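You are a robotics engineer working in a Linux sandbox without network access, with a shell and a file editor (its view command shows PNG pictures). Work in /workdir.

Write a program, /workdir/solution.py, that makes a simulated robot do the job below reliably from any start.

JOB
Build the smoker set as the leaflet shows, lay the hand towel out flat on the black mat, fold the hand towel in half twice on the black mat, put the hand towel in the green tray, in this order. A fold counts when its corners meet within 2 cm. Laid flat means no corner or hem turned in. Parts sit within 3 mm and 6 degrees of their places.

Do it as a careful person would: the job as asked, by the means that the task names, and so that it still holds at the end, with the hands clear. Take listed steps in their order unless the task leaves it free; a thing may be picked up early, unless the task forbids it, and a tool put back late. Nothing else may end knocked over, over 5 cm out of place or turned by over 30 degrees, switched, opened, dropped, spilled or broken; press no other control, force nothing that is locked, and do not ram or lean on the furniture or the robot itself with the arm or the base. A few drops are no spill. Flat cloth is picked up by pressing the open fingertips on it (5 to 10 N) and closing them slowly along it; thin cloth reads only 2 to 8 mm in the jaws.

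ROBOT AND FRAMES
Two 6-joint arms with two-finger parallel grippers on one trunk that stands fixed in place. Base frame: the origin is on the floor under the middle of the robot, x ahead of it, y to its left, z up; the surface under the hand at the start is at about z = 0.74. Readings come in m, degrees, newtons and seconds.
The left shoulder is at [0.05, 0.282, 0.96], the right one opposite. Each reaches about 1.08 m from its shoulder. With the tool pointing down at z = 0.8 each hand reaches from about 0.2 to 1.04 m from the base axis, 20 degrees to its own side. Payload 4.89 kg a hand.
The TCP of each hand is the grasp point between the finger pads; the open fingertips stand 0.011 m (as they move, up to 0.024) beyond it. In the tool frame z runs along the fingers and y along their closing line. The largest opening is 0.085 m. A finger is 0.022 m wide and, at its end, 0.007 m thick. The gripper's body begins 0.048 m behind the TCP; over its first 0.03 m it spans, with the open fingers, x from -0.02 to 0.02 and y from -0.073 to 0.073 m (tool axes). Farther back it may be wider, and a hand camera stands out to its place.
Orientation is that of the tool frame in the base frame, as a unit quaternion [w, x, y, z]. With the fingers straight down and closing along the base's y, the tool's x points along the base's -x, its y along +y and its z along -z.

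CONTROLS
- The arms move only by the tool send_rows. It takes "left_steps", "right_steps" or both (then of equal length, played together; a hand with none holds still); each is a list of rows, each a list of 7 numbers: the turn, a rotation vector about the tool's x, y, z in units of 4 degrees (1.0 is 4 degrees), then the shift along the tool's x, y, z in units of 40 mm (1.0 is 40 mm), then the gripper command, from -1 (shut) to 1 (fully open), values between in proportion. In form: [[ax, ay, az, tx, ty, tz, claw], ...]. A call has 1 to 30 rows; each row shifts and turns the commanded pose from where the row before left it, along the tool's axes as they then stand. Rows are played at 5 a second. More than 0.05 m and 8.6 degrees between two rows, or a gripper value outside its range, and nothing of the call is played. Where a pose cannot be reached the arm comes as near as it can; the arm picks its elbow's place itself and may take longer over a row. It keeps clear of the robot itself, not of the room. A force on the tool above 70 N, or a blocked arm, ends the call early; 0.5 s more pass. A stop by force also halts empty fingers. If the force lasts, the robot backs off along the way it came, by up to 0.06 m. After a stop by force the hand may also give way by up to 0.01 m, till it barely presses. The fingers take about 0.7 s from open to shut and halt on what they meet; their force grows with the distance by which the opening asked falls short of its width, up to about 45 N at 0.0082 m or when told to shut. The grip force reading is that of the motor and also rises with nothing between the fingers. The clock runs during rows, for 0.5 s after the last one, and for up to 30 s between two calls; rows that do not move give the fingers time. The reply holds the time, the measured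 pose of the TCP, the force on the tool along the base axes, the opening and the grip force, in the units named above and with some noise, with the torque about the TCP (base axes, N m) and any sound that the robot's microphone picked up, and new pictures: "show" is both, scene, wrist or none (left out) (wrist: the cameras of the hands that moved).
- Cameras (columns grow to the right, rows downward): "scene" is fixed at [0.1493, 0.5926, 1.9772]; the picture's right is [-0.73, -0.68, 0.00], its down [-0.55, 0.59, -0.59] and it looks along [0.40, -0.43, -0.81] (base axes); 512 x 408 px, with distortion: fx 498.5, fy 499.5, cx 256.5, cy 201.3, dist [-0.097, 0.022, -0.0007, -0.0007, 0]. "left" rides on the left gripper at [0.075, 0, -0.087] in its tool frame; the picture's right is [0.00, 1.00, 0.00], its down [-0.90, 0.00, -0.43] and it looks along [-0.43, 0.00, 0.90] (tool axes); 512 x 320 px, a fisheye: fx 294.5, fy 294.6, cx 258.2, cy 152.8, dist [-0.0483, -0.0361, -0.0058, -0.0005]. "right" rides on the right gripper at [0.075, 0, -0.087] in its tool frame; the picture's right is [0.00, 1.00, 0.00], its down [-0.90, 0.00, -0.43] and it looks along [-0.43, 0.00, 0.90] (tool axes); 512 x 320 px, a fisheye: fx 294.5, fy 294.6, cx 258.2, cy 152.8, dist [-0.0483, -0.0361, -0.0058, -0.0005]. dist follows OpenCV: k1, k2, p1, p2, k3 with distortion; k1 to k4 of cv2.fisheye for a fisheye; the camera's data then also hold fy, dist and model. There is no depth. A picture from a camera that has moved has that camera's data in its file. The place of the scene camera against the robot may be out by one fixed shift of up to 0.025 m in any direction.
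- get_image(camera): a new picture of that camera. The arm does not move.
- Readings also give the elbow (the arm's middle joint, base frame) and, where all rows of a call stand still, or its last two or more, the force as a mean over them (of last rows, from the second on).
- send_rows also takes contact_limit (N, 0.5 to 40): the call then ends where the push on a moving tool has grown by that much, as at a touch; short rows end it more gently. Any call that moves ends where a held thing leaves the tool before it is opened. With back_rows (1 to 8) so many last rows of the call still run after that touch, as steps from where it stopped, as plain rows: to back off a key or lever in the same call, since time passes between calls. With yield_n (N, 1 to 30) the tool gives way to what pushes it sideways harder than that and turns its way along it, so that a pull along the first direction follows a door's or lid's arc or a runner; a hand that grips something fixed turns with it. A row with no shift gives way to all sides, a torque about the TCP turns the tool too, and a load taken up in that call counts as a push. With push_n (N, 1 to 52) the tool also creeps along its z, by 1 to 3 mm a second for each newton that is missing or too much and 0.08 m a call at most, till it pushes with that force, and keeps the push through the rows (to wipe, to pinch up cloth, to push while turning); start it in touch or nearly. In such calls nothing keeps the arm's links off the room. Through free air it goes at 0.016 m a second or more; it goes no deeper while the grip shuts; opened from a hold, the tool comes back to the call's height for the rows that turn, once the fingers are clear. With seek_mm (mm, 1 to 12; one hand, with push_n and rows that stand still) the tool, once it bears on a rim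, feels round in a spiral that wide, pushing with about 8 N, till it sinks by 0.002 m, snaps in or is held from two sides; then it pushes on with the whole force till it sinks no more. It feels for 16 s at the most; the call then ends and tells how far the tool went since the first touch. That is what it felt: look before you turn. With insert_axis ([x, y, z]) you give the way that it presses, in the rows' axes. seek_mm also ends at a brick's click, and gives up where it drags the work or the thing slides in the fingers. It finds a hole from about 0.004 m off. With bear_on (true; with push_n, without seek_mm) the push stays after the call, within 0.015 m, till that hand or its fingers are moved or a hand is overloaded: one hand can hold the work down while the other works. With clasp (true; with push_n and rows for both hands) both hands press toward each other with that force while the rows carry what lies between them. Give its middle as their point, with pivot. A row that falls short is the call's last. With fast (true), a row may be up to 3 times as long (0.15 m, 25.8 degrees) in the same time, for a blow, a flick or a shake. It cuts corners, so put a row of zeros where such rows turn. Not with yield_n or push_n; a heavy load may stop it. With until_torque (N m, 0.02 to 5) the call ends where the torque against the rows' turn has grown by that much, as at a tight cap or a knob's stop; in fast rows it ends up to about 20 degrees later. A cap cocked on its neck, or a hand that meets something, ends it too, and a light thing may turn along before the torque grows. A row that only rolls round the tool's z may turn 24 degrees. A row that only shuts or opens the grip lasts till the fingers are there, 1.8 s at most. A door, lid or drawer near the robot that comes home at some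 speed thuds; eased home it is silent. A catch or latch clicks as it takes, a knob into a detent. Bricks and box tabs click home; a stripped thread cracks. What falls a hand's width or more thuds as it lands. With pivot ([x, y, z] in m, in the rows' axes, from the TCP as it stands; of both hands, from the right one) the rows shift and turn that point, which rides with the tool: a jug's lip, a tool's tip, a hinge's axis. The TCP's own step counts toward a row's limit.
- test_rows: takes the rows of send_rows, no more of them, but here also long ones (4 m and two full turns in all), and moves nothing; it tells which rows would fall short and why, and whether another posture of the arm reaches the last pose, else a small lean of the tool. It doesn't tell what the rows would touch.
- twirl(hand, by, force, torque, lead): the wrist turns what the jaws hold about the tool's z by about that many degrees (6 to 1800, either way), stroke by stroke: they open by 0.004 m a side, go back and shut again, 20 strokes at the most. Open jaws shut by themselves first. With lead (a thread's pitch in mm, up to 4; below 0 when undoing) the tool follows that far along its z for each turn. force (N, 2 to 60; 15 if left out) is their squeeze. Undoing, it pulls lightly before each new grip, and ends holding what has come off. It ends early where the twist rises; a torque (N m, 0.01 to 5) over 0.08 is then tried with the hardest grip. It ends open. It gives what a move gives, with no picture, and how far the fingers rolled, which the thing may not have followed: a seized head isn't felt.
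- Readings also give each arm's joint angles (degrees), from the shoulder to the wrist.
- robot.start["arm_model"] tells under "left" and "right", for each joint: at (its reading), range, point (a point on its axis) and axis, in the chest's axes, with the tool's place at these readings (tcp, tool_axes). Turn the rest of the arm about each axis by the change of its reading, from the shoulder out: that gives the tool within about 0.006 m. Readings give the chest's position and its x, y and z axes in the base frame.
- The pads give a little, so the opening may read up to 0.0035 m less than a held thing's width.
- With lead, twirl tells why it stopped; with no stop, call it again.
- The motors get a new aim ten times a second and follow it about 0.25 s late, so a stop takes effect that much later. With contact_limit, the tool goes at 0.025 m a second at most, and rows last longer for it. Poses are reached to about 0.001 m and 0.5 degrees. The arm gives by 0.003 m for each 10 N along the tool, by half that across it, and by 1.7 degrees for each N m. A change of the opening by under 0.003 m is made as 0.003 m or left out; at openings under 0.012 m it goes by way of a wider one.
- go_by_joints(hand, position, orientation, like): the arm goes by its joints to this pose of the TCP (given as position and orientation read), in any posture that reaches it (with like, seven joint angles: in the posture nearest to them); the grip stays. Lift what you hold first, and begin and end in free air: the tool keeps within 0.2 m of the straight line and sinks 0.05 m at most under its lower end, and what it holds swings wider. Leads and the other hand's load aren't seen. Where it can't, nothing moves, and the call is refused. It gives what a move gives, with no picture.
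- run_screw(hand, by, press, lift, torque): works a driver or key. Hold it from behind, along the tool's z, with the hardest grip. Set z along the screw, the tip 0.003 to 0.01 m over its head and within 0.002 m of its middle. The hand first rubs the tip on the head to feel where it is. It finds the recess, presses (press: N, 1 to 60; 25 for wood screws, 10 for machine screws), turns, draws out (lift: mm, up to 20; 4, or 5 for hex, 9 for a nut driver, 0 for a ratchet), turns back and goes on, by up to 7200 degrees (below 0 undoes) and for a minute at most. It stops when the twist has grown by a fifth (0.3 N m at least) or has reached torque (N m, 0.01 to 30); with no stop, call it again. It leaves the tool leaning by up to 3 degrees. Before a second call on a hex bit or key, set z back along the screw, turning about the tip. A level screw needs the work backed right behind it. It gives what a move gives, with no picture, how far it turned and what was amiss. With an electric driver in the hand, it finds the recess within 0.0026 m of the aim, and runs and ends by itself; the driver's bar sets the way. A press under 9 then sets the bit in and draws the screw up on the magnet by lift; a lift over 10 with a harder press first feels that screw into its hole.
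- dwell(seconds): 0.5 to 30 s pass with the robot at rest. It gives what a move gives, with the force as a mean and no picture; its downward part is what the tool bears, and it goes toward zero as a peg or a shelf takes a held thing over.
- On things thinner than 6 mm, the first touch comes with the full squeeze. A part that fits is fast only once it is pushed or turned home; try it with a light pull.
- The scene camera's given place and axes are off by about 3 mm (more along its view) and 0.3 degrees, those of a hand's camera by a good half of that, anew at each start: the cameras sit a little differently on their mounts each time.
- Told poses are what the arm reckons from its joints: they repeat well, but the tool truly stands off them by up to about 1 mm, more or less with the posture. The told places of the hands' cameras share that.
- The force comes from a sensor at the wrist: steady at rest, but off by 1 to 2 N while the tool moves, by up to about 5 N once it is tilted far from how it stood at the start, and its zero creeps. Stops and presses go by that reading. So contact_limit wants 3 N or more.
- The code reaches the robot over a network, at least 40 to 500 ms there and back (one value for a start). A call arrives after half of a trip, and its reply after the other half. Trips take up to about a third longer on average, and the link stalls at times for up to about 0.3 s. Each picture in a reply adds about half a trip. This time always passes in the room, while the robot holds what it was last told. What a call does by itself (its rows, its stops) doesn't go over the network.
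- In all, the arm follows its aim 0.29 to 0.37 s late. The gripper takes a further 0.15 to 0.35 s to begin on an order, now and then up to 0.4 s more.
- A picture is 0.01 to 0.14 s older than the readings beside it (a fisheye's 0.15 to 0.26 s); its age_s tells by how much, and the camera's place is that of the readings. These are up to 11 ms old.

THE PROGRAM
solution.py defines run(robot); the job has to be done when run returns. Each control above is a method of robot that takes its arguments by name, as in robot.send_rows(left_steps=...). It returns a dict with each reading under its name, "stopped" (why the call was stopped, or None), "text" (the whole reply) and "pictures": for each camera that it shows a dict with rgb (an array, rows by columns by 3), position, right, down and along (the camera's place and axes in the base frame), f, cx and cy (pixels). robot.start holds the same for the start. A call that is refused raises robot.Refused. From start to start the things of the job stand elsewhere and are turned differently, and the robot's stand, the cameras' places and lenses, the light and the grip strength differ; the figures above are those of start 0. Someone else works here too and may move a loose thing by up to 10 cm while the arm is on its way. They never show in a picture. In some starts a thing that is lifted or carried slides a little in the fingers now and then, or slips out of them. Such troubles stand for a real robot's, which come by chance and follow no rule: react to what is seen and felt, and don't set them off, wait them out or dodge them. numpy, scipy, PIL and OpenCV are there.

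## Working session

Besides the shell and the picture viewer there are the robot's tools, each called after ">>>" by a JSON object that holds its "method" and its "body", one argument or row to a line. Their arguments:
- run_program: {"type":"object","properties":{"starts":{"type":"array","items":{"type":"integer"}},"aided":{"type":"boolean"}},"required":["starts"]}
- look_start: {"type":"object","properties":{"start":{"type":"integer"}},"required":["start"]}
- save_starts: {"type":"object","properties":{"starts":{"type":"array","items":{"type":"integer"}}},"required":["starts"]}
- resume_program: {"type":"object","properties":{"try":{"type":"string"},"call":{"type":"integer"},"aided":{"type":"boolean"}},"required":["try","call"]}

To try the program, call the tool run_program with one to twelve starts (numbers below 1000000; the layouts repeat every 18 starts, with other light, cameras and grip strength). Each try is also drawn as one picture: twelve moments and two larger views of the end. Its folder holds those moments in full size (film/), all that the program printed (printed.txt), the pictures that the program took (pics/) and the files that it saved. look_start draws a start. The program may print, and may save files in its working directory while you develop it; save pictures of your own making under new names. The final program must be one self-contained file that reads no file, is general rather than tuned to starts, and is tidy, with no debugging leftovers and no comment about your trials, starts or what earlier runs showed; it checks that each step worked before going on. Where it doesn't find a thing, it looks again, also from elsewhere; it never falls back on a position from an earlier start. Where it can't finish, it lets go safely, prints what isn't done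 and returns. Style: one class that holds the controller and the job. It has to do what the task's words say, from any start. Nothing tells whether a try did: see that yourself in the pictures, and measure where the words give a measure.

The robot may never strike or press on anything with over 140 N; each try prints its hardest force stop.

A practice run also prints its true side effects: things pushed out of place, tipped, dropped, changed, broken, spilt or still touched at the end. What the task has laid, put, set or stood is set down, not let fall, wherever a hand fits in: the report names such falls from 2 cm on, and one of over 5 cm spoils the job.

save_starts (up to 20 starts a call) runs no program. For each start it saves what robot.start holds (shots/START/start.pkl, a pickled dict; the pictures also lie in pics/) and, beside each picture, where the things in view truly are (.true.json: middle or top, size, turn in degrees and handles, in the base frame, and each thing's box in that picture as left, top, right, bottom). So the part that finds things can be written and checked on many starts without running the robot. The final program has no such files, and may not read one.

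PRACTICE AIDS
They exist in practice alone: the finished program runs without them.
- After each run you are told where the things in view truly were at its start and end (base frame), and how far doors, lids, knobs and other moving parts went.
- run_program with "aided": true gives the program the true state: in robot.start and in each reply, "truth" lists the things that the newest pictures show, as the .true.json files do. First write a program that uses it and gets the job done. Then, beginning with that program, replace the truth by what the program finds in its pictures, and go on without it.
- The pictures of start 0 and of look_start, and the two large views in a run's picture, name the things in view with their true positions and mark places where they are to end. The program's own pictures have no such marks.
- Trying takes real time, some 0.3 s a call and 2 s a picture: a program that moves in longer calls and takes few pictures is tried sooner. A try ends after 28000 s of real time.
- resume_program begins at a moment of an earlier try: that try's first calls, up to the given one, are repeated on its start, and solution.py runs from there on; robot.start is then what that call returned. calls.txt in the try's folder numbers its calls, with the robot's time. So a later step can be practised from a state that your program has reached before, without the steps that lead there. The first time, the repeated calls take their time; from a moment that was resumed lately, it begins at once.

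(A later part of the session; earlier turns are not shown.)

>>> {"method": "run_program", "body": {
  "starts": [0,2,3,4,5,6,8,10,12,14,15,16],
  "aided": true
}}

```text
start 0: the program ran to its end; ended at 1100 s after 449 calls; force stops 0; side effects: none; picture: runs/010_start0/film.png
truly, at the start (base frame, m): slate serving board middle [0.844, -0.32, 0.747], turned -100.0 degrees; copper coaster middle [0.674, -0.216, 0.748], turned 95.0 degrees; small whisky glass middle [0.725, -0.334, 0.78], turned -87.0 degrees; grey chilling stone middle [0.605, -0.462, 0.752], turned -10.0 degrees; oak smoker top middle [0.637, -0.341, 0.759], turned -89.0 degrees; steel chip basket middle [0.73, -0.151, 0.751], turned -5.0 degrees; walnut smoker lid middle [0.593, -0.198, 0.757], turned 5.0 degrees; red oak chip tin middle [0.673, -0.575, 0.763], turned 80.0 degrees; blue almond dish middle [0.702, -0.472, 0.754], turned -74.0 degrees; hand towel middle [0.672, 0.35, 0.757], its own corners [[0.653, 0.395, 0.743], [0.581, 0.327, 0.745], [0.612, 0.242, 0.75], [0.725, 0.366, 0.769]], 41% lying open; black mat top [0.755, 0.045, 0.742], turned -90.0 degrees; tray top [0.905, 0.388, 0.744], turned -88.0 degrees; green tray middle [0.905, 0.388, 0.75], turned -88.0 degrees
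truly, at the end (base frame, m): slate serving board middle [0.844, -0.32, 0.747], turned -100.0 degrees; copper coaster middle [0.846, -0.321, 0.756], turned 85.0 degrees; small whisky glass middle [0.846, -0.322, 0.792], turned -86.0 degrees; oak smoker top middle [0.845, -0.323, 0.843], turned -78.0 degrees; walnut smoker lid middle [0.846, -0.324, 0.879], turned -3.0 degrees; red oak chip tin middle [0.831, -0.4, 0.771], turned -97.0 degrees; blue almond dish middle [0.858, -0.24, 0.762], turned -115.0 degrees; hand towel middle [0.676, 0.089, 0.753], its own corners [[0.632, 0.176, 0.759], [0.573, 0.003, 0.743], [0.604, 0.183, 0.752], [0.631, 0.175, 0.751]], 37% lying open; black mat top [0.755, 0.045, 0.742], turned -90.0 degrees; tray top [0.905, 0.388, 0.744], turned -88.0 degrees; leaflet middle [1.024, -0.03, 0.873], turned -90.0 degrees; green tray middle [0.905, 0.388, 0.75], turned -88.0 degrees
truly, parts that move: pink gift box inner wall turns from 90 (shut) to 0 (open) degrees: -0 at the start, -0 to -0 on the way, -0 at the end; pink gift box wall top turns from 90 (shut) to 0 (open) degrees: -0 at the start, -0 to -0 on the way, -0 at the end; pink gift box right front ear turns from 90 (shut) to 0 (open) degrees: -0 at the start, -0 to -0 on the way, -0 at the end; pink gift box front wall turns from 90 (shut) to 0 (open) degrees: -0 at the start, -0 to -0 on the way, -0 at the end; pink gift box left front ear turns from 90 (shut) to 0 (open) degrees: -0 at the start, -0 to -0 on the way, -0 at the end

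start 2: the program ran to its end; ended at 980 s after 402 calls; force stops 0; side effects: none; picture: runs/010_start2/film.png
truly, at the start (base frame, m): slate serving board middle [0.862, -0.326, 0.747], turned -88.0 degrees; copper coaster middle [0.746, -0.263, 0.748], turned -89.0 degrees; small whisky glass middle [0.717, -0.341, 0.78], turned -92.0 degrees; grey chilling stone middle [0.593, -0.289, 0.752], turned 101.0 degrees; oak smoker top middle [0.614, -0.398, 0.759], turned -170.0 degrees; steel chip basket middle [0.767, -0.196, 0.752], turned 42.0 degrees; walnut smoker lid middle [0.654, -0.226, 0.757], turned -107.0 degrees; red oak chip tin middle [0.627, -0.565, 0.763], turned -51.0 degrees; blue almond dish middle [0.737, -0.5, 0.754], turned -30.0 degrees; hand towel middle [0.677, 0.318, 0.758], its own corners [[0.659, 0.368, 0.743], [0.591, 0.289, 0.745], [0.609, 0.237, 0.757], [0.694, 0.359, 0.775]], 35% lying open; black mat top [0.755, -0.005, 0.742], turned -90.0 degrees; tray top [0.91, 0.304, 0.744], turned -88.0 degrees
truly, at the end (base frame, m): slate serving board middle [0.862, -0.326, 0.747], turned -88.0 degrees; copper coaster middle [0.862, -0.327, 0.756], turned -7.0 degrees; small whisky glass middle [0.862, -0.326, 0.792], turned -90.0 degrees; oak smoker top middle [0.862, -0.326, 0.843], turned -159.0 degrees; walnut smoker lid middle [0.861, -0.326, 0.879], turned -115.0 degrees; red oak chip tin middle [0.865, -0.407, 0.771], turned -90.0 degrees; blue almond dish middle [0.86, -0.244, 0.762], turned -58.0 degrees; hand towel middle [0.915, 0.304, 0.759], its own corners [[0.963, 0.376, 0.771], [0.936, 0.352, 0.746], [0.978, 0.362, 0.759], [0.98, 0.365, 0.763]], 24% lying open; black mat top [0.755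, -0.005, 0.742], turned -90.0 degrees; tray top [0.909, 0.304, 0.744], turned -88.0 degrees; green tray middle [0.909, 0.304, 0.75], turned -88.0 degrees; leaflet middle [1.024, -0.08, 0.873], turned -90.0 degrees
truly, parts that move: pink gift box inner wall turns from 90 (shut) to 0 (open) degrees: -0 at the start, -0 to -0 on the way, -0 at the end; pink gift box wall top turns from 90 (shut) to 0 (open) degrees: -0 at the start, -0 to -0 on the way, -0 at the end; pink gift box right front ear turns from 90 (shut) to 0 (open) degrees: -0 at the start, -0 to -0 on the way, -0 at the end; pink gift box front wall turns from 90 (shut) to 0 (open) degrees: -0 at the start, -0 to -0 on the way, -0 at the end

start 3: the program ran to its end; ended at 1178 s after 462 calls; force stops 0; side effects: none; picture: runs/010_start3/film.png
truly, at the start (base frame, m): slate serving board middle [0.715, -0.24, 0.747], turned -90.0 degrees; copper coaster middle [0.625, -0.453, 0.748], turned 21.0 degrees; small whisky glass middle [0.588, -0.261, 0.78], turned 154.0 degrees; grey chilling stone middle [0.431, -0.188, 0.752], turned -177.0 degrees; oak smoker top middle [0.475, -0.27, 0.759], turned -100.0 degrees; steel chip basket middle [0.589, -0.18, 0.751], turned -142.0 degrees; walnut smoker lid middle [0.52, -0.502, 0.757], turned -2.0 degrees; red oak chip tin middle [0.52, -0.148, 0.763], turned 77.0 degrees; blue almond dish middle [0.524, -0.373, 0.754], turned 20.0 degrees; hand towel middle [0.547, 0.412, 0.757], its own corners [[0.526, 0.46, 0.743], [0.464, 0.377, 0.745], [0.496, 0.312, 0.746], [0.558, 0.456, 0.775]], 36% lying open; black mat top [0.605, 0.095, 0.742], turned -90.0 degrees; tray top [0.767, 0.407, 0.744], turned -86.0 degrees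; leaflet middle [0.874, 0.02, 0.873], turned -90.0 degrees; green tray middle [0.767, 0.407, 0.75], turned -86.0 degrees
truly, at the end (base frame, m): slate serving board middle [0.715, -0.24, 0.747], turned -90.0 degrees; copper coaster middle [0.715, -0.239, 0.756], turned 41.0 degrees; small whisky glass middle [0.714, -0.238, 0.792], turned 154.0 degrees; oak smoker top middle [0.714, -0.237, 0.843], turned -101.0 degrees; walnut smoker lid middle [0.714, -0.236, 0.879], turned 27.0 degrees; red oak chip tin middle [0.716, -0.321, 0.771], turned -87.0 degrees; blue almond dish middle [0.716, -0.159, 0.762], turned -80.0 degrees; hand towel middle [0.762, 0.409, 0.76], its own corners [[0.811, 0.47, 0.747], [0.816, 0.48, 0.767], [0.833, 0.466, 0.763], [0.845, 0.465, 0.752]], 26% lying open; black mat top [0.605, 0.095, 0.742], turned -90.0 degrees; tray top [0.767, 0.407, 0.744], turned -86.0 degrees; leaflet middle [0.874, 0.02, 0.873], turned -90.0 degrees; green tray middle [0.767, 0.407, 0.75], turned -86.0 degrees
truly, parts that move: pink gift box inner wall turns from 90 (shut) to 0 (open) degrees: -0 at the start, -0 to -0 on the way, -0 at the end; pink gift box wall top turns from 90 (shut) to 0 (open) degrees: -0 at the start, -0 to -0 on the way, -0 at the end; pink gift box left side turns from 90 (shut) to 0 (open) degrees: -0 at the start, -0 to -0 on the way, -0 at the end; pink gift box left front ear turns from 90 (shut) to 0 (open) degrees: -0 at the start, -0 to -0 on the way, -0 at the end; pink gift box front wall turns from 90 (shut) to 0 (open) degrees: -0 at the start, -0 to -0 on the way, -0 at the end; pink gift box right front ear turns from 90 (shut) to 0 (open) degrees: -0 at the start, -0 to -0 on the way, -0 at the end

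start 4: the program ran to its end; ended at 1333 s after 619 calls; force stops 0; side effects: none; picture: runs/010_start4/film.png
truly, at the start (base frame, m): slate serving board middle [0.785, -0.069, 0.749], turned -90.0 degrees; copper coaster middle [0.617, -0.142, 0.748], turned 33.0 degrees; small whisky glass middle [0.593, -0.475, 0.78], turned -13.0 degrees; grey chilling stone middle [0.691, -0.111, 0.752], turned 100.0 degrees; oak smoker top middle [0.589, -0.272, 0.759], turned 49.0 degrees; steel chip basket middle [0.538, -0.082, 0.751], turned -166.0 degrees; walnut smoker lid middle [0.81, -0.243, 0.757], turned -149.0 degrees; red oak chip tin middle [0.695, -0.406, 0.763], turned -150.0 degrees; blue almond dish middle [0.896, -0.296, 0.754], turned 30.0 degrees; hand towel middle [0.614, 0.477, 0.757], its own corners [[0.578, 0.515, 0.743], [0.543, 0.418, 0.746], [0.585, 0.372, 0.759], [0.614, 0.525, 0.771]], 36% lying open; black mat top [0.705, 0.145, 0.742], turned -90.0 degrees; tray top [0.864, 0.478, 0.744], turned -81.0 degrees; green tray middle [0.864, 0.478, 0.75], turned -81.0 degrees
truly, at the end (base frame, m): slate serving board middle [0.786, -0.157, 0.747], turned -90.0 degrees; copper coaster middle [0.786, -0.157, 0.756], turned 42.0 degrees; small whisky glass middle [0.787, -0.156, 0.792], turned 28.0 degrees; oak smoker top middle [0.787, -0.155, 0.843], turned 69.0 degrees; walnut smoker lid middle [0.785, -0.154, 0.879], turned 180.0 degrees; red oak chip tin middle [0.787, -0.237, 0.771], turned -90.0 degrees; blue almond dish middle [0.787, -0.074, 0.762], turned -15.0 degrees; hand towel middle [0.694, 0.145, 0.745], its own corners [[0.834, 0.28, 0.745], [0.562, 0.284, 0.757], [0.558, 0.005, 0.749],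 [0.832, 0.008, 0.751]], 100% lying open; black mat top [0.705, 0.145, 0.742], turned -90.0 degrees; tray top [0.864, 0.478, 0.744], turned -81.0 degrees; leaflet middle [0.974, 0.07, 0.873], turned -90.0 degrees; green tray middle [0.864, 0.478, 0.75], turned -81.0 degrees; leaflet middle [1.169, 0.12, 0.873], turned 90.0 degrees
truly, parts that move: pink gift box inner wall turns from 90 (shut) to 0 (open) degrees: -0 at the start, -0 to -0 on the way, -0 at the end; pink gift box wall top turns from 90 (shut) to 0 (open) degrees: -0 at the start, -0 to -0 on the way, -0 at the end; pink gift box right front ear turns from 90 (shut) to 0 (open) degrees: -0 at the start, -0 to -0 on the way, -0 at the end; pink gift box front wall turns from 90 (shut) to 0 (open) degrees: -0 at the start, -0 to -0 on the way, -0 at the end; pink gift box left front ear turns from 90 (shut) to 0 (open) degrees: -0 at the start, -0 to -0 on the way, -0 at the end

start 5: the program ran to its end; ended at 1059 s after 489 calls; force stops 0; side effects: none; picture: runs/010_start5/film.png
truly, at the start (base frame, m): slate serving board middle [0.878, -0.271, 0.747], turned 176.0 degrees; copper coaster middle [0.653, -0.49, 0.748], turned -102.0 degrees; small whisky glass middle [0.667, -0.308, 0.78], turned -58.0 degrees; grey chilling stone middle [0.668, -0.154, 0.752], turned 57.0 degrees; oak smoker top middle [0.524, -0.256, 0.759], turned -106.0 degrees; steel chip basket middle [0.521, -0.162, 0.751], turned -16.0 degrees; walnut smoker lid middle [0.696, -0.221, 0.757], turned -175.0 degrees; red oak chip tin middle [0.562, -0.353, 0.763], turned 97.0 degrees; blue almond dish middle [0.535, -0.502, 0.754], turned -54.0 degrees; hand towel middle [0.575,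 0.369, 0.759], its own corners [[0.541, 0.411, 0.743], [0.504, 0.304, 0.745], [0.534, 0.269, 0.767], [0.71, 0.448, 0.743]], 41% lying open; black mat top [0.655, 0.095, 0.742], turned -90.0 degrees; tray top [0.857, 0.421, 0.744], turned -79.0 degrees; green tray middle [0.857, 0.421, 0.75], turned -79.0 degrees
truly, at the end (base frame, m): slate serving board middle [0.878, -0.271, 0.747], turned 176.0 degrees; copper coaster middle [0.878, -0.272, 0.756], turned -76.0 degrees; small whisky glass middle [0.878, -0.273, 0.792], turned -50.0 degrees; oak smoker top middle [0.878, -0.274, 0.843], turned -99.0 degrees; walnut smoker lid middle [0.878, -0.274, 0.879], turned 171.0 degrees; red oak chip tin middle [0.959, -0.277, 0.771], turned -3.0 degrees; blue almond dish middle [0.535, -0.502, 0.754], turned -54.0 degrees; hand towel middle [0.861, 0.422, 0.76], its own corners [[0.889, 0.499, 0.747], [0.896, 0.506, 0.763], [0.912, 0.481, 0.774], [0.903, 0.488, 0.766]], 25% lying open; black mat top [0.655, 0.095, 0.742], turned -90.0 degrees; tray top [0.857, 0.421, 0.744], turned -79.0 degrees; leaflet middle [0.921, 0.023, 0.873], turned -90.0 degrees; green tray middle [0.857, 0.421, 0.75], turned -79.0 degrees; leaflet middle [1.119, 0.07, 0.873], turned 90.0 degrees
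truly, parts that move: pink gift box inner wall turns from 90 (shut) to 0 (open) degrees: -0 at the start, -0 to -0 on the way, -0 at the end; pink gift box wall top turns from 90 (shut) to 0 (open) degrees: -0 at the start, -0 to -0 on the way, -0 at the end; pink gift box front wall turns from 90 (shut) to 0 (open) degrees: -0 at the start, -0 to -0 on the way, -0 at the end; pink gift box left front ear turns from 90 (shut) to 0 (open) degrees: -0 at the start, -0 to -0 on the way, -0 at the end; pink gift box right front ear turns from 90 (shut) to 0 (open) degrees: -0 at the start, -0 to -0 on the way, -0 at the end
e)
    ~~~~~~~~~~~~~~~^^^^^^
  File "/workdir/main.py", line 984, in place_part
    raise RuntimeError(f"the {name} could not be set in its place")
RuntimeError: the tin could not be set in its place

start 6: the program ran to its end; ended at 905 s after 407 calls; force stops 0; side effects: none; picture: runs/010_start6/film.png
truly, at the start (base frame, m): slate serving board middle [0.712, -0.296, 0.747], turned -88.0 degrees; copper coaster middle [0.608, -0.217, 0.748], turned -95.0 degrees; small whisky glass middle [0.591, -0.353, 0.78], turned -80.0 degrees; grey chilling stone middle [0.577, -0.439, 0.752], turned 26.0 degrees; oak smoker top middle [0.479, -0.335, 0.759], turned -20.0 degrees; steel chip basket middle [0.58, -0.149, 0.751], turned 73.0 degrees; walnut smoker lid middle [0.508, -0.231, 0.757], turned 60.0 degrees; red oak chip tin middle [0.561, -0.553, 0.763], turned -38.0 degrees; blue almond dish middle [0.479, -0.453, 0.754], turned 84.0 degrees; hand towel middle [0.497, 0.345, 0.757], its own corners [[0.492, 0.396, 0.743], [0.407, 0.337, 0.745], [0.409, 0.271, 0.752], [0.522, 0.385, 0.77]], 36% lying open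; black mat top [0.605, 0.045, 0.742], turned -90.0 degrees; tray top [0.769, 0.365, 0.744], turned -80.0 degrees; green tray middle [0.769, 0.365, 0.75], turned -80.0 degrees; leaflet middle [0.874, -0.03, 0.873], turned -90.0 degrees
truly, at the end (base frame, m): slate serving board middle [0.712, -0.296, 0.747], turned -88.0 degrees; copper coaster middle [0.712, -0.297, 0.756], turned -74.0 degrees; small whisky glass middle [0.713, -0.297, 0.792], turned -68.0 degrees; oak smoker top middle [0.713, -0.298, 0.843], turned -8.0 degrees; walnut smoker lid middle [0.713, -0.299, 0.879], turned 53.0 degrees; red oak chip tin middle [0.716, -0.376, 0.771], turned -90.0 degrees; blue almond dish middle [0.708, -0.215, 0.762], turned 36.0 degrees; hand towel middle [0.598, 0.046, 0.745], its own corners [[0.461, -0.097, 0.748], [0.458, 0.18, 0.753], [0.731, 0.187, 0.745], [0.74, -0.084, 0.745]], 100% lying open; black mat top [0.605, 0.045, 0.742], turned -90.0 degrees; tray top [0.769, 0.366, 0.744], turned -80.0 degrees; leaflet middle [0.874, -0.03, 0.873], turned -90.0 degrees; green tray middle [0.769, 0.366, 0.75], turned -80.0 degrees; leaflet middle [1.069, 0.02, 0.873], turned 90.0 degrees
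truly, parts that move: pink gift box inner wall turns from 90 (shut) to 0 (open) degrees: -0 at the start, -0 to -0 on the way, -0 at the end; pink gift box front wall turns from 90 (shut) to 0 (open) degrees: -0 at the start, -0 to -0 on the way, -0 at the end; pink gift box wall top turns from 90 (shut) to 0 (open) degrees: -0 at the start, -0 to -0 on the way, -0 at the end; pink gift box right front ear turns from 90 (shut) to 0 (open) degrees: -0 at the start, -0 to -0 on the way, -0 at the end; pink gift box left front ear turns from 90 (shut) to 0 (open) degrees: -0 at the start, -0 to -0 on the way, -0 at the end

start 8: the program ran to its end; ended at 950 s after 429 calls; force stops 0; side effects: none; picture: runs/010_start8/film.png
truly, at the start (base frame, m): slate serving board middle [0.704, -0.176, 0.749], turned 96.0 degrees; copper coaster middle [0.573, -0.208, 0.748], turned 89.0 degrees; small whisky glass middle [0.478, -0.148, 0.78], turned 54.0 degrees; grey chilling stone middle [0.637, -0.403, 0.752], turned 1.0 degrees; oak smoker top middle [0.474, -0.269, 0.759], turned -80.0 degrees; steel chip basket middle [0.598, -0.322, 0.751], turned 105.0 degrees; walnut smoker lid middle [0.74, -0.378, 0.757], turned -24.0 degrees; red oak chip tin middle [0.561, -0.407, 0.763], turned -37.0 degrees; blue almond dish middle [0.446, -0.413, 0.754], turned 43.0 degrees; hand towel middle [0.529, 0.44, 0.758], its own corners [[0.492, 0.495, 0.743], [0.465, 0.381, 0.746], [0.482, 0.342, 0.749], [0.544, 0.464, 0.762]], 38% lying open; black mat top [0.605, 0.095, 0.742], turned -90.0 degrees; tray top [0.786, 0.426, 0.744], turned -89.0 degrees; green tray middle [0.786, 0.426, 0.75], turned -89.0 degrees; leaflet middle [0.874, 0.02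, 0.873], turned -90.0 degrees
truly, at the end (base frame, m): slate serving board middle [0.707, -0.207, 0.748], turned 96.0 degrees; copper coaster middle [0.706, -0.207, 0.757], turned 85.0 degrees; small whisky glass middle [0.706, -0.206, 0.793], turned 41.0 degrees; oak smoker top middle [0.707, -0.206, 0.844], turned -78.0 degrees; walnut smoker lid middle [0.705, -0.206, 0.88], turned -8.0 degrees; red oak chip tin middle [0.715, -0.286, 0.772], turned -87.0 degrees; blue almond dish middle [0.699, -0.124, 0.764], turned 19.0 degrees; hand towel middle [0.614, 0.097, 0.745], its own corners [[0.475, -0.043, 0.745], [0.475, 0.233, 0.745], [0.752, 0.235, 0.745], [0.752, -0.042, 0.748]], 100% lying open; black mat top [0.605, 0.095, 0.742], turned -90.0 degrees; tray top [0.786, 0.426, 0.744], turned -89.0 degrees; leaflet middle [0.874, 0.02, 0.873], turned -90.0 degrees; green tray middle [0.786, 0.426, 0.75], turned -89.0 degrees; leaflet middle [1.069, 0.07, 0.873], turned 90.0 degrees
truly, parts that move: pink gift box inner wall turns from 90 (shut) to 0 (open) degrees: -0 at the start, -0 to -0 on the way, -0 at the end; pink gift box left front ear turns from 90 (shut) to 0 (open) degrees: -0 at the start, -0 to -0 on the way, -0 at the end; pink gift box front wall turns from 90 (shut) to 0 (open) degrees: -0 at the start, -0 to -0 on the way, -0 at the end; pink gift box wall top turns from 90 (shut) to 0 (open) degrees: -0 at the start, -0 to -0 on the way, -0 at the end; pink gift box right front ear turns from 90 (shut) to 0 (open) degrees: -0 at the start, -0 to -0 on the way, -0 at the end

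start 10: the program ran to its end; ended at 899 s after 393 calls; force stops 0; side effects: none; picture: runs/010_start10/film.png
truly, at the start (base frame, m): slate serving board middle [0.765, -0.371, 0.747], turned -8.0 degrees; copper coaster middle [0.716, -0.515, 0.748], turned 155.0 degrees; small whisky glass middle [0.59, -0.609, 0.78], turned 153.0 degrees; grey chilling stone middle [0.476, -0.317, 0.752], turned 0.0 degrees; oak smoker top middle [0.484, -0.387, 0.759], turned -10.0 degrees; steel chip basket middle [0.721, -0.22, 0.751], turned 45.0 degrees; walnut smoker lid middle [0.501, -0.48, 0.757], turned 171.0 degrees; red oak chip tin middle [0.59, -0.246, 0.763], turned -22.0 degrees; blue almond dish middle [0.582, -0.471, 0.754], turned 29.0 degrees; hand towel middle [0.524, 0.324, 0.757], its own corners [[0.517, 0.374, 0.743], [0.431, 0.309, 0.746], [0.433, 0.258, 0.75], [0.575, 0.325, 0.768]], 39% lying open; black mat top [0.605, -0.005, 0.742], turned -90.0 degrees; tray top [0.764, 0.328, 0.744], turned -96.0 degrees; leaflet middle [0.874, -0.08, 0.873], turned -90.0 degrees; green tray middle [0.764, 0.328, 0.75], turned -96.0 degrees
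truly, at the end (base frame, m): slate serving board middle [0.765, -0.371, 0.747], turned -8.0 degrees; copper coaster middle [0.765, -0.37, 0.756], turned 166.0 degrees; small whisky glass middle [0.764, -0.369, 0.792], turned 175.0 degrees; oak smoker top middle [0.765, -0.368, 0.843], turned -36.0 degrees; walnut smoker lid middle [0.767, -0.367, 0.879], turned -167.0 degrees; red oak chip tin middle [0.845, -0.382, 0.771], turned -6.0 degrees; blue almond dish middle [0.684, -0.358, 0.762], turned 31.0 degrees; hand towel middle [0.535, -0.004, 0.749], its own corners [[0.463, -0.142, 0.745], [0.478, -0.141, 0.753], [0.473, 0.133, 0.755], [0.468, 0.135, 0.752]], 51% lying open; black mat top [0.605, -0.005, 0.742], turned -90.0 degrees; tray top [0.764, 0.328, 0.744], turned -96.0 degrees; green tray middle [0.764, 0.328, 0.75], turned -96.0 degrees; leaflet middle [0.874, -0.08, 0.873], turned -90.0 degrees
truly, parts that move: pink gift box inner wall turns from 90 (shut) to 0 (open) degrees: -0 at the start, -0 to -0 on the way, -0 at the end; pink gift box wall top turns from 90 (shut) to 0 (open) degrees: -0 at the start, -0 to -0 on the way, -0 at the end; pink gift box left front ear turns from 90 (shut) to 0 (open) degrees: -0 at the start, -0 to -0 on the way, -0 at the end; pink gift box front wall turns from 90 (shut) to 0 (open) degrees: -0 at the start, -0 to -0 on the way, -0 at the end; pink gift box right front ear turns from 90 (shut) to 0 (open) degrees: -0 at the start, -0 to -0 on the way, -0 at the end

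start 12: the program ran to its end; ended at 1560 s after 719 calls; force stops 0; side effects: none; picture: runs/010_start12/film.png
truly, at the start (base frame, m): slate serving board middle [0.884, -0.352, 0.747], turned -159.0 degrees; copper coaster middle [0.628, -0.497, 0.748], turned -176.0 degrees; small whisky glass middle [0.69, -0.285, 0.78], turned -88.0 degrees; grey chilling stone middle [0.664, -0.197, 0.752], turned -123.0 degrees; oak smoker top middle [0.552, -0.388, 0.759], turned 113.0 degrees; steel chip basket middle [0.576, -0.203, 0.751], turned 143.0 degrees; walnut smoker lid middle [0.565, -0.289, 0.757], turned -20.0 degrees; red oak chip tin middle [0.504, -0.503, 0.763], turned 85.0 degrees; blue almond dish middle [0.753, -0.5, 0.754], turned -118.0 degrees; hand towel middle [0.592, 0.36, 0.757], its own corners [[0.569, 0.405, 0.743], [0.505, 0.326, 0.746], [0.531, 0.271, 0.76], [0.604, 0.407, 0.764]], 36% lying open; black mat top [0.655, 0.045, 0.742], turned -90.0 degrees; tray top [0.841, 0.362, 0.744], turned -107.0 degrees; green tray middle [0.841, 0.362, 0.75], turned -107.0 degrees
truly, at the end (base frame, m): slate serving board middle [0.884, -0.352, 0.747], turned -159.0 degrees; copper coaster middle [0.883, -0.351, 0.756], turned -165.0 degrees; small whisky glass middle [0.882, -0.35, 0.792], turned -96.0 degrees; oak smoker top middle [0.883, -0.349, 0.843], turned 115.0 degrees; walnut smoker lid middle [0.883, -0.348, 0.879], turned -30.0 degrees; red oak chip tin middle [0.809, -0.379, 0.771], turned -162.0 degrees; blue almond dish middle [0.757, -0.495, 0.754], turned -121.0 degrees; hand towel middle [0.84, 0.354, 0.761], its own corners [[0.896, 0.417, 0.751], [0.915, 0.401, 0.752], [0.931, 0.379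, 0.747], [0.919, 0.404, 0.756]], 25% lying open; black mat top [0.655, 0.045, 0.742], turned -90.0 degrees; tray top [0.841, 0.362, 0.744], turned -107.0 degrees; leaflet middle [0.924, -0.03, 0.873], turned -90.0 degrees; green tray middle [0.841, 0.362, 0.75], turned -107.0 degrees
truly, parts that move: pink gift box inner wall turns from 90 (shut) to 0 (open) degrees: -0 at the start, -0 to -0 on the way, -0 at the end; pink gift box wall top turns from 90 (shut) to 0 (open) degrees: -0 at the start, -0 to -0 on the way, -0 at the end; pink gift box front wall turns from 90 (shut) to 0 (open) degrees: -0 at the start, -0 to -0 on the way, -0 at the end; pink gift box right front ear turns from 90 (shut) to 0 (open) degrees: -0 at the start, -0 to -0 on the way, -0 at the end; pink gift box left front ear turns from 90 (shut) to 0 (open) degrees: -0 at the start, -0 to -0 on the way, -0 at the end
)
    ~~~~~~~~~~~~~~~^^^^^^
  File "/workdir/main.py", line 984, in place_part
    raise RuntimeError(f"the {name} could not be set in its place")
RuntimeError: the dish could not be set in its place

start 14: the program ran to its end; ended at 1145 s after 500 calls; force stops 0; side effects: none; picture: runs/010_start14/film.png
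truly, at the start (base frame, m): slate serving board middle [0.881, -0.382, 0.747], turned -90.0 degrees; copper coaster middle [0.778, -0.332, 0.748], turned 63.0 degrees; small whisky glass middle [0.7, -0.552, 0.78], turned 53.0 degrees; grey chilling stone middle [0.799, -0.247, 0.753], turned -73.0 degrees; oak smoker top middle [0.736, -0.438, 0.759], turned 116.0 degrees; steel chip basket middle [0.977, -0.433, 0.751], turned 72.0 degrees; walnut smoker lid middle [0.803, -0.567, 0.757], turned -22.0 degrees; red oak chip tin middle [0.638, -0.364, 0.763], turned -102.0 degrees; blue almond dish middle [0.679, -0.278, 0.754], turned -69.0 degrees; hand towel middle [0.72, 0.244, 0.758], its own corners [[0.715, 0.298, 0.743], [0.631, 0.235, 0.745], [0.635, 0.164, 0.753], [0.748, 0.276, 0.783]], 37% lying open; black mat top [0.805, -0.055, 0.742], turned -90.0 degrees; tray top [0.976, 0.28, 0.744], turned -83.0 degrees
truly, at the end (base frame, m): slate serving board middle [0.881, -0.382, 0.747], turned -90.0 degrees; blue almond dish middle [0.883, -0.3, 0.762], turned -139.0 degrees; hand towel middle [0.979, 0.266, 0.76], its own corners [[1.006, 0.33, 0.748], [1.027, 0.333, 0.76], [1.042, 0.331, 0.751], [1.034, 0.326, 0.748]], 24% lying open; black mat top [0.805, -0.055, 0.742], turned -90.0 degrees; tray top [0.976, 0.28, 0.744], turned -83.0 degrees; green tray middle [0.976, 0.28, 0.75], turned -83.0 degrees; leaflet middle [1.074, -0.13, 0.873], turned -90.0 degrees
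truly, parts that move: pink gift box inner wall turns from 90 (shut) to 0 (open) degrees: -0 at the start, -0 to -0 on the way, -0 at the end; pink gift box wall top turns from 90 (shut) to 0 (open) degrees: -0 at the start, -0 to -0 on the way, -0 at the end; pink gift box right front ear turns from 90 (shut) to 0 (open) degrees: -0 at the start, -0 to -0 on the way, -0 at the end; pink gift box front wall turns from 90 (shut) to 0 (open) degrees: -0 at the start, -0 to -0 on the way, -0 at the end; pink gift box left front ear turns from 90 (shut) to 0 (open) degrees: -0 at the start, -0 to -0 on the way, -0 at the end

start 15: the program ran to its end; ended at 1088 s after 436 calls; force stops 0; side effects: none; picture: runs/010_start15/film.png
truly, at the start (base frame, m): slate serving board middle [0.795, -0.292, 0.747], turned -92.0 degrees; copper coaster middle [0.658, -0.265, 0.748], turned -91.0 degrees; small whisky glass middle [0.697, -0.359, 0.78], turned -95.0 degrees; grey chilling stone middle [0.542, -0.167, 0.752], turned 12.0 degrees; oak smoker top middle [0.597, -0.361, 0.759], turned 136.0 degrees; steel chip basket middle [0.647, -0.187, 0.751], turned -152.0 degrees; walnut smoker lid middle [0.563, -0.242, 0.757], turned 51.0 degrees; red oak chip tin middle [0.573, -0.472, 0.763], turned 51.0 degrees; blue almond dish middle [0.713, -0.497, 0.754], turned 43.0 degrees; hand towel middle [0.624, 0.294, 0.757], its own corners [[0.605, 0.339, 0.743], [0.533, 0.271, 0.745], [0.564, 0.188, 0.751], [0.682, 0.302, 0.77]], 40% lying open; black mat top [0.705, 0.045, 0.742], turned -90.0 degrees; tray top [0.904, 0.358, 0.744], turned -96.0 degrees
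truly, at the end (base frame, m): slate serving board middle [0.795, -0.292, 0.747], turned -92.0 degrees; copper coaster middle [0.796, -0.291, 0.756], turned -62.0 degrees; small whisky glass middle [0.795, -0.29, 0.792], turned -87.0 degrees; oak smoker top middle [0.796, -0.29, 0.843], turned 144.0 degrees; walnut smoker lid middle [0.796, -0.29, 0.879], turned 40.0 degrees; red oak chip tin middle [0.791, -0.373, 0.771], turned -90.0 degrees; blue almond dish middle [0.798, -0.21, 0.762], turned 10.0 degrees; hand towel middle [0.697, 0.043, 0.745], its own corners [[0.563, -0.095, 0.752], [0.562, 0.183, 0.755], [0.836, 0.181, 0.745], [0.837, -0.095, 0.75]], 100% lying open; black mat top [0.705, 0.045, 0.742], turned -90.0 degrees; tray top [0.904, 0.358, 0.744], turned -96.0 degrees; leaflet middle [0.972, -0.058, 0.873], turned -90.0 degrees; green tray middle [0.904, 0.358, 0.75], turned -96.0 degrees; leaflet middle [1.169, 0.02, 0.873], turned 90.0 degrees
truly, parts that move: pink gift box inner wall turns from 90 (shut) to 0 (open) degrees: -0 at the start, -0 to -0 on the way, -0 at the end; pink gift box wall top turns from 90 (shut) to 0 (open) degrees: -0 at the start, -0 to -0 on the way, -0 at the end; pink gift box right front ear turns from 90 (shut) to 0 (open) degrees: -0 at the start, -0 to -0 on the way, -0 at the end; pink gift box front wall turns from 90 (shut) to 0 (open) degrees: -0 at the start, -0 to -0 on the way, -0 at the end; pink gift box left front ear turns from 90 (shut) to 0 (open) degrees: -0 at the start, -0 to -0 on the way, -0 at the end

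start 16: the program ran to its end; ended at 1105 s after 473 calls; force stops 0; side effects: none; picture: runs/010_start16/film.png
truly, at the start (base frame, m): slate serving board middle [0.77, 0.006, 0.747], turned 57.0 degrees; copper coaster middle [0.533, 0.16, 0.748], turned -117.0 degrees; small whisky glass middle [0.58, 0.053, 0.78], turned -103.0 degrees; grey chilling stone middle [0.444, 0.217, 0.752], turned 55.0 degrees; oak smoker top middle [0.471, 0.025, 0.759], turned -79.0 degrees; steel chip basket middle [0.589, 0.239, 0.751], turned -37.0 degrees; walnut smoker lid middle [0.424, 0.141, 0.757], turned -121.0 degrees; red oak chip tin middle [0.526, -0.136, 0.763], turned -174.0 degrees; blue almond dish middle [0.602, -0.045, 0.754], turned 64.0 degrees; hand towel middle [0.523, 0.826, 0.757], its own corners [[0.487, 0.865, 0.743], [0.453, 0.765, 0.745], [0.491, 0.723, 0.763], [0.521, 0.874, 0.767]], 35% lying open; black mat top [0.605, 0.445, 0.742], turned -90.0 degrees; tray top [0.787, 0.773, 0.744], turned -105.0 degrees
truly, at the end (base frame, m): slate serving board middle [0.77, 0.006, 0.747], turned 57.0 degrees; copper coaster middle [0.771, 0.006, 0.756], turned -160.0 degrees; small whisky glass middle [0.772, 0.005, 0.792], turned -116.0 degrees; oak smoker top middle [0.773, 0.005, 0.843], turned -92.0 degrees; walnut smoker lid middle [0.773, 0.004, 0.879], turned -164.0 degrees; red oak chip tin middle [0.726, -0.063, 0.771], turned -124.0 degrees; blue almond dish middle [0.815, 0.075, 0.762], turned -39.0 degrees; hand towel middle [0.786, 0.767, 0.76], its own corners [[0.859, 0.824, 0.751], [0.85, 0.815, 0.747], [0.847, 0.83, 0.763], [0.87, 0.81, 0.755]], 27% lying open; black mat top [0.605, 0.445, 0.742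], turned -90.0 degrees; tray top [0.787, 0.773, 0.744], turned -105.0 degrees; pink gift box right front ear middle [0.487, -0.431, 0.741], turned to -0.0 degrees (shut 90.0, open 0.0); pink gift box front wall middle [0.59, -0.43, 0.741], turned to -0.0 degrees (shut 90.0, open 0.0); pink gift box wall top middle [0.59, -0.4, 0.741], turned to -0.0 degrees (shut 90.0, open 0.0); pink gift box inner wall middle [0.59, -0.371, 0.741], turned to -0.0 degrees (shut 90.0, open 0.0); pink gift box right side middle [0.487, -0.538, 0.741], turned to -0.0 degrees (shut 90.0, open 0.0); pink gift box middle [0.59, -0.538, 0.741], turned 180.0 degrees
truly, parts that move: pink gift box inner wall turns from 90 (shut) to 0 (open) degrees: -0 at the start, -0 to -0 on the way, -0 at the end; pink gift box wall top turns from 90 (shut) to 0 (open) degrees: -0 at the start, -0 to -0 on the way, -0 at the end; pink gift box right front ear turns from 90 (shut) to 0 (open) degrees: -0 at the start, -0 to -0 on the way, -0 at the end; pink gift box front wall turns from 90 (shut) to 0 (open) degrees: -0 at the start, -0 to -0 on the way, -0 at the end; pink gift box left front ear turns from 90 (shut) to 0 (open) degrees: -0 at the start, -0 to -0 on the way, -0 at the end; pink gift box right side turns from 90 (shut) to 0 (open) degrees: -0 at the start, -0 to -0 on the way, -0 at the end
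```

```bash
cd /workdir
for s in 0 3 10; do echo "== $s"; grep -h "^SITS\|^CAL\|^BUILT" runs/010_start$s/log.txt | cut -c1-110 | tr '\n' ';'; echo; done; grep -c "^SITS" runs/010_start*/log.txt | tr '\n' ' '; grep -h BUILT runs/010_start*/log.txt | tr '\n' ' '; echo; grep "^SLIDE" runs/010_start*/log.txt | cut -c1-100; grep -h "^TIN" runs/010_start*/log.txt | awk '{print $3,$8}' | tr '\n' ';'
```

```text
== 0
CAL True [0.23, 0.06, 0.21] [0.8448, -0.3202, 0.74, 80.625];SITS coaster [1.35, -1.35, 1.25] 0.07;SITS glass [0.45, -0.9, 0.25] 0.0;SITS stone [-1.8, 1.35, 0.0] 7.5;SITS top [-0.45, -0.75, -0.5] 0.0;SITS basket [0.3, -0.45, 0.5] 0.0;SITS lid [0.45, -0.75, 1.0] 0.0;SITS tin [-0.15, -1.35, -1.25] -4.55;SITS tin [2.5, 0.13, -1.25] -0.48;SITS tin [-1.06, -1.3, -1.0] 4.3;SITS tin [0.18, -0.86, -1.75] -0.25;SITS dish [-0.87, -0.56, 1.5] -0.45;BUILT 495.1;
== 3
CAL True [0.59, -0.24, -2.12] [0.7157, -0.2396, 0.74, 89.925];SITS coaster [-0.6, 0.45, 1.75] -0.08;SITS glass [-0.45, 0.6, -0.25] 0.0;SITS stone [-1.65, 0.3, 0.0] -1.88;SITS top [0.0, 1.2, 0.5] 0.0;SITS basket [0.3, 0.45, 0.5] 0.0;SITS lid [0.0, 0.75, 1.75] 0.0;SITS tin [0.87, 1.35, 0.5] 1.3;SITS dish [0.54, 0.0, 1.5] 0.15;BUILT 381.8;
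== 10
CAL True [0.22, -0.64, -2.75] [0.765, -0.3702, 0.74, 171.575];SITS coaster [1.2, 0.75, 2.0] 0.08;CAL True [0.35, -0.52, -2.87] [0.7649, -0.3703, 0.74, 171.45];SITS glass [-0.9, 1.35, 0.75] 0.0;SITS stone [0.3, 0.0, 0.0] 0.0;SITS top [0.45, 0.75, 0.0] 0.0;SITS basket [0.75, 0.45, 1.25] 0.0;SITS lid [1.95, 0.45, -0.25] 0.0;SITS tin [-0.6, 1.35, 1.0] 3.55;SITS dish [-0.9, 1.05, 1.0] 0.0;BUILT 406.0;
runs/010_start0/log.txt:11 runs/010_start10/log.txt:8 runs/010_start12/log.txt:10 runs/010_start14/log.txt:8 runs/010_start15/log.txt:8 runs/010_start16/log.txt:8 runs/010_start2/log.txt:8 runs/010_start3/log.txt:8 runs/010_start4/log.txt:11 runs/010_start5/log.txt:7 runs/010_start6/log.txt:8 runs/010_start8/log.txt:9 BUILT 495.1 BUILT 406.0     j.build_smoker(); log('BUILT',j.robot.t) BUILT 361.2 BUILT 409.3 BUILT 420.4 BUILT 345.5 BUILT 381.8 BUILT 800.9     j.build_smoker(); log('BUILT',j.robot.t) BUILT 336.0 BUILT 432.6 
runs/010_start0/log.txt:SLIDE tin -0.5 0.4 0.4
runs/010_start0/log.txt:SLIDE tin -1.0 0.39 0.39
runs/010_start0/log.txt:SLIDE tin -2.0 0.41 0.41
runs/010_start12/log.txt:SLIDE dish -1.5 0.61 0.61
runs/010_start12/log.txt:SLIDE dish -1.5 0.6 0.6
runs/010_start12/log.txt:SLIDE dish -1.0 0.57 0.57
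runs/010_start12/log.txt:SLIDE dish -0.5 0.58 0.58
runs/010_start12/log.txt:SLIDE dish -1.5 0.6 0.6
runs/010_start12/log.txt:SLIDE dish -1.0 0.58 0.58
runs/010_start12/log.txt:SLIDE dish 0.0 0.54 0.54
runs/010_start12/log.txt:SLIDE dish -1.0 0.57 0.57
runs/010_start12/log.txt:SLIDE dish -0.5 0.56 0.56
runs/010_start12/log.txt:SLIDE dish -1.0 0.58 0.58
runs/010_start12/log.txt:SLIDE dish 0.5 0.58 0.58
runs/010_start12/log.txt:SLIDE dish 0.0 0.56 0.56
runs/010_start12/log.txt:SLIDE dish -0.5 0.57 0.57
runs/010_start12/log.txt:SLIDE dish -0.5 0.57 0.57
runs/010_start12/log.txt:SLIDE dish -0.5 0.53 0.53
runs/010_start12/log.txt:SLIDE dish -0.5 0.59 0.59
runs/010_start12/log.txt:SLIDE dish -0.5 0.59 0.59
runs/010_start12/log.txt:SLIDE dish -1.0 0.61 0.61
runs/010_start12/log.txt:SLIDE dish -1.0 0.59 0.59
runs/010_start12/log.txt:SLIDE dish -0.5 0.59 0.59
runs/010_start12/log.txt:SLIDE dish -0.5 0.54 0.54
runs/010_start12/log.txt:SLIDE dish -0.5 0.55 0.55
runs/010_start12/log.txt:SLIDE dish -0.5 0.51 0.51
runs/010_start12/log.txt:SLIDE dish 0.0 0.52 0.52
runs/010_start12/log.txt:SLIDE dish -0.5 0.54 0.54
runs/010_start12/log.txt:SLIDE dish -1.0 0.58 0.58
runs/010_start12/log.txt:SLIDE dish -1.0 0.55 0.55
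runs/010_start12/log.txt:SLIDE dish -1.5 0.58 0.58
runs/010_start12/log.txt:SLIDE dish -1.5 0.59 0.59
runs/010_start12/log.txt:SLIDE dish -1.0 0.59 0.59
runs/010_start12/log.txt:SLIDE dish 0.0 0.61 0.61
runs/010_start12/log.txt:SLIDE dish 0.0 0.58 0.58
runs/010_start12/log.txt:SLIDE dish -1.0 0.58 0.58
runs/010_start12/log.txt:SLIDE dish -0.5 0.58 0.58
runs/010_start12/log.txt:SLIDE dish -1.0 0.55 0.55
runs/010_start4/log.txt:SLIDE dish -0.5 0.45 0.45
runs/010_start4/log.txt:SLIDE dish -1.5 0.46 0.46
runs/010_start4/log.txt:SLIDE dish -0.5 0.47 0.47
runs/010_start4/log.txt:SLIDE dish 1.5 0.46 0.46
runs/010_start4/log.txt:SLIDE dish -1.5 0.47 0.47
runs/010_start4/log.txt:SLIDE dish 1.0 0.44 0.44
runs/010_start4/log.txt:SLIDE dish -2.0 0.46 0.46
runs/010_start4/log.txt:SLIDE dish 1.5 0.44 0.44
runs/010_start4/log.txt:SLIDE dish 1.5 0.44 0.44
runs/010_start4/log.txt:SLIDE dish 1.0 0.45 0.45
runs/010_start4/log.txt:SLIDE dish 3.0 0.49 0.46
runs/010_start4/log.txt:SLIDE dish 2.0 0.47 0.46
runs/010_start4/log.txt:SLIDE dish 3.5 0.47 0.44
runs/010_start4/log.txt:SLIDE dish 3.5 0.48 0.46
runs/010_start4/log.txt:SLIDE dish 3.5 0.44 0.4
runs/010_start4/log.txt:SLIDE dish 1.5 0.5 0.5
runs/010_start4/log.txt:SLIDE dish 3.5 0.51 0.47
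runs/010_start4/log.txt:SLIDE dish 3.5 0.52 0.49
runs/010_start4/log.txt:SLIDE dish 2.0 0.52 0.52
runs/010_start4/log.txt:SLIDE dish -0.5 0.47 0.47
runs/010_start4/log.txt:SLIDE dish -1.5 0.46 0.46
79.0 80.0,;-104.0 -98.0,;-100.0 -95.0,;-95.0 -92.0,;-100.0 -97.0,;-25.0 -22.0,;-5.0 -6.0,;84.0 85.0,;-154.0 -158.0,;-161.0 -162.0,;-103.0 -102.0,;-91.0 -89.0,;50.0 51.0,;-94.0 -90.0,;90.0 178.0,;179.0 178.0,;-126.0 -124.0,;-50.0 -51.0,;-89.0 -90.0,;74.0 77.0,;-89.0 -87.0,;-148.0 -150.0,;-95.0 -95.0,;-90.0 -90.0,;96.0 97.0,;16.0 -3.0,;17.0 -3.0,;17.0 -3.0,;16.0 -3.0,;17.0 -3.0,;20.0 -3.0,;-36.0 -38.0,;-91.0 -90.0,;-38.0 -37.0,;-81.0 -83.0,;-87.0 -87.0,;
```

```bash
cd /workdir && grep -v "^ #" runs/010_start5/log.txt | awk '/PLAN tin/{f=1} f' | grep -v "^PLAN" | head -22 | cut -c1-190; echo; grep -v "^ #" runs/010_start12/log.txt | awk '/PLAN dish/{f=1} f' | head -14 | cut -c1-190
```

```text
MEASURE tin pic [44] True [0.5609, -0.353, 0.74, 0.0] moved [-1.0, -0.7, 0.0] 0.37 TRUE ([0.562, -0.353], 0.74, 97.0, 0)
TIN 47 96.0 TRUE ([0.562, -0.353], 0.74, 97.0, 0)
MEASURE board pic [48] True [0.8771, -0.2699, 0.74, 175.25] moved [0.1, 0.9, 0.0] 0.44 TRUE ([0.878, -0.271], 0.74, 176.0, 0)
DEPTH tin [0.0, 0.0] 3.0 7.0 [0.3, -0.3, 0.5] [0.07, 0.08, 0.01]
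MEASURE board pic [49, 50] True [0.8781, -0.271, 0.74, 175.85] moved [1.2, -0.1, 0.0] 0.25 TRUE ([0.878, -0.271], 0.74, 176.0, 0)
MEASURE tin pic [49, 50] True [0.9578, -0.2771, 0.748, -4.0] moved [0.0, -0.6, 0.0] 0.57 TRUE ([0.959, -0.278], 0.748, -3.0, 0)
TIN 53 16.0 TRUE ([0.959, -0.278], 0.748, -3.0, 0)
SITS tin [-1.18, -0.24, 0.0] 20.15
MEASURE tin pic [54] True [0.9581, -0.2775, 0.748, 16.0] moved [0.3, -0.5, 0.0] 0.42 TRUE ([0.959, -0.278], 0.748, -3.0, 0)
TIN 57 17.0 TRUE ([0.959, -0.278], 0.748, -3.0, 0)
MEASURE tin pic [58] True [0.9586, -0.2766, 0.748, 17.0] moved [0.5, 0.9, 0.0] 0.45 TRUE ([0.959, -0.278], 0.748, -3.0, 0)
TIN 61 17.0 TRUE ([0.959, -0.278], 0.748, -3.0, 0)
SHORT right [0.957, -0.276, 0.833] 0.006
MEASURE board pic [62] False [0.8781, -0.271, 0.74, 175.85] moved [0.0, 0.0, 0.0] 0.23 TRUE ([0.878, -0.271], 0.74, 176.0, 0)
DEPTH tin [0.0, 0.0] 0.4 0.0 [0.2, -0.2, 0.2] [0.0, -0.02, 0.01]
MEASURE board pic [63] True [0.8772, -0.2707, 0.74, 175.925] moved [-0.9, 0.3, 0.0] 0.59 TRUE ([0.878, -0.271], 0.74, 176.0, 0)
MEASURE board pic [64] True [0.8769, -0.2707, 0.74, 176.15] moved [-0.3, 0.0, 0.0] 0.54 TRUE ([0.878, -0.271], 0.74, 176.0, 0)
MEASURE board pic [65] True [0.8781, -0.2711, 0.74, 176.0] moved [1.2, -0.4, 0.0] 0.56 TRUE ([0.878, -0.271], 0.74, 176.0, 0)
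CAL True [-0.19, -1.43, 0.08] [0.8771, -0.2707, 0.74, 176.075]
MEASURE tin pic [66] True [0.9584, -0.2763, 0.748, 17.0] moved [-0.2, 0.3, 0.0] 0.49 TRUE ([0.959, -0.277], 0.748, -3.0, 0)
TIN 69 16.0 TRUE ([0.959, -0.277], 0.748, -3.0, 0)
MEASURE tin pic [70] True [0.9584, -0.2763, 0.748, 16.0] moved [0.0, 0.0, 0.0] 0.48 TRUE ([0.959, -0.277], 0.748, -3.0, 0)

PLAN dish [(-20, 0.1), (-149, 0.1)]
MEASURE dish pic [61] True [0.7543, -0.5005, 0.74, 0.0] moved [3.3, 0.3, 0.0] 0.63 TRUE ([0.753, -0.5], 0.74, -118.0, 0)
PLAN dish [(-20, 0.1), (-149, 0.1)]
MEASURE board pic [62] True [0.8845, -0.3523, 0.74, 21.425] moved [-0.9, -0.3, 0.0] 0.45 TRUE ([0.884, -0.352], 0.74, -159.0, 0)
DEPTH dish [0.0, 0.0] 17.81 7.0 [0.6, 0.7, 0.7] [-0.13, 0.14, 0.01]
SLIDE dish -1.5 0.61 0.61
DEPTH dish [0.0, 0.0] 17.8 7.0 [0.2, 0.2, 0.6] [-0.05, 0.1, 0.01]
SLIDE dish -1.5 0.6 0.6
DEPTH dish [0.0, 0.0] 18.01 7.0 [1.4, 0.6, 1.2] [-0.1, 0.25, 0.01]
SLIDE dish -1.0 0.57 0.57
DEPTH dish [-0.0, 0.0] 17.8 7.0 [0.4, 0.3, 0.2] [-0.04, 0.11, -0.01]
SLIDE dish -0.5 0.58 0.58
DEPTH dish [-0.0, -0.0] 17.6 7.0 [0.8, 0.7, -0.3] [-0.1, 0.12, 0.0]
SLIDE dish -1.5 0.6 0.6
```

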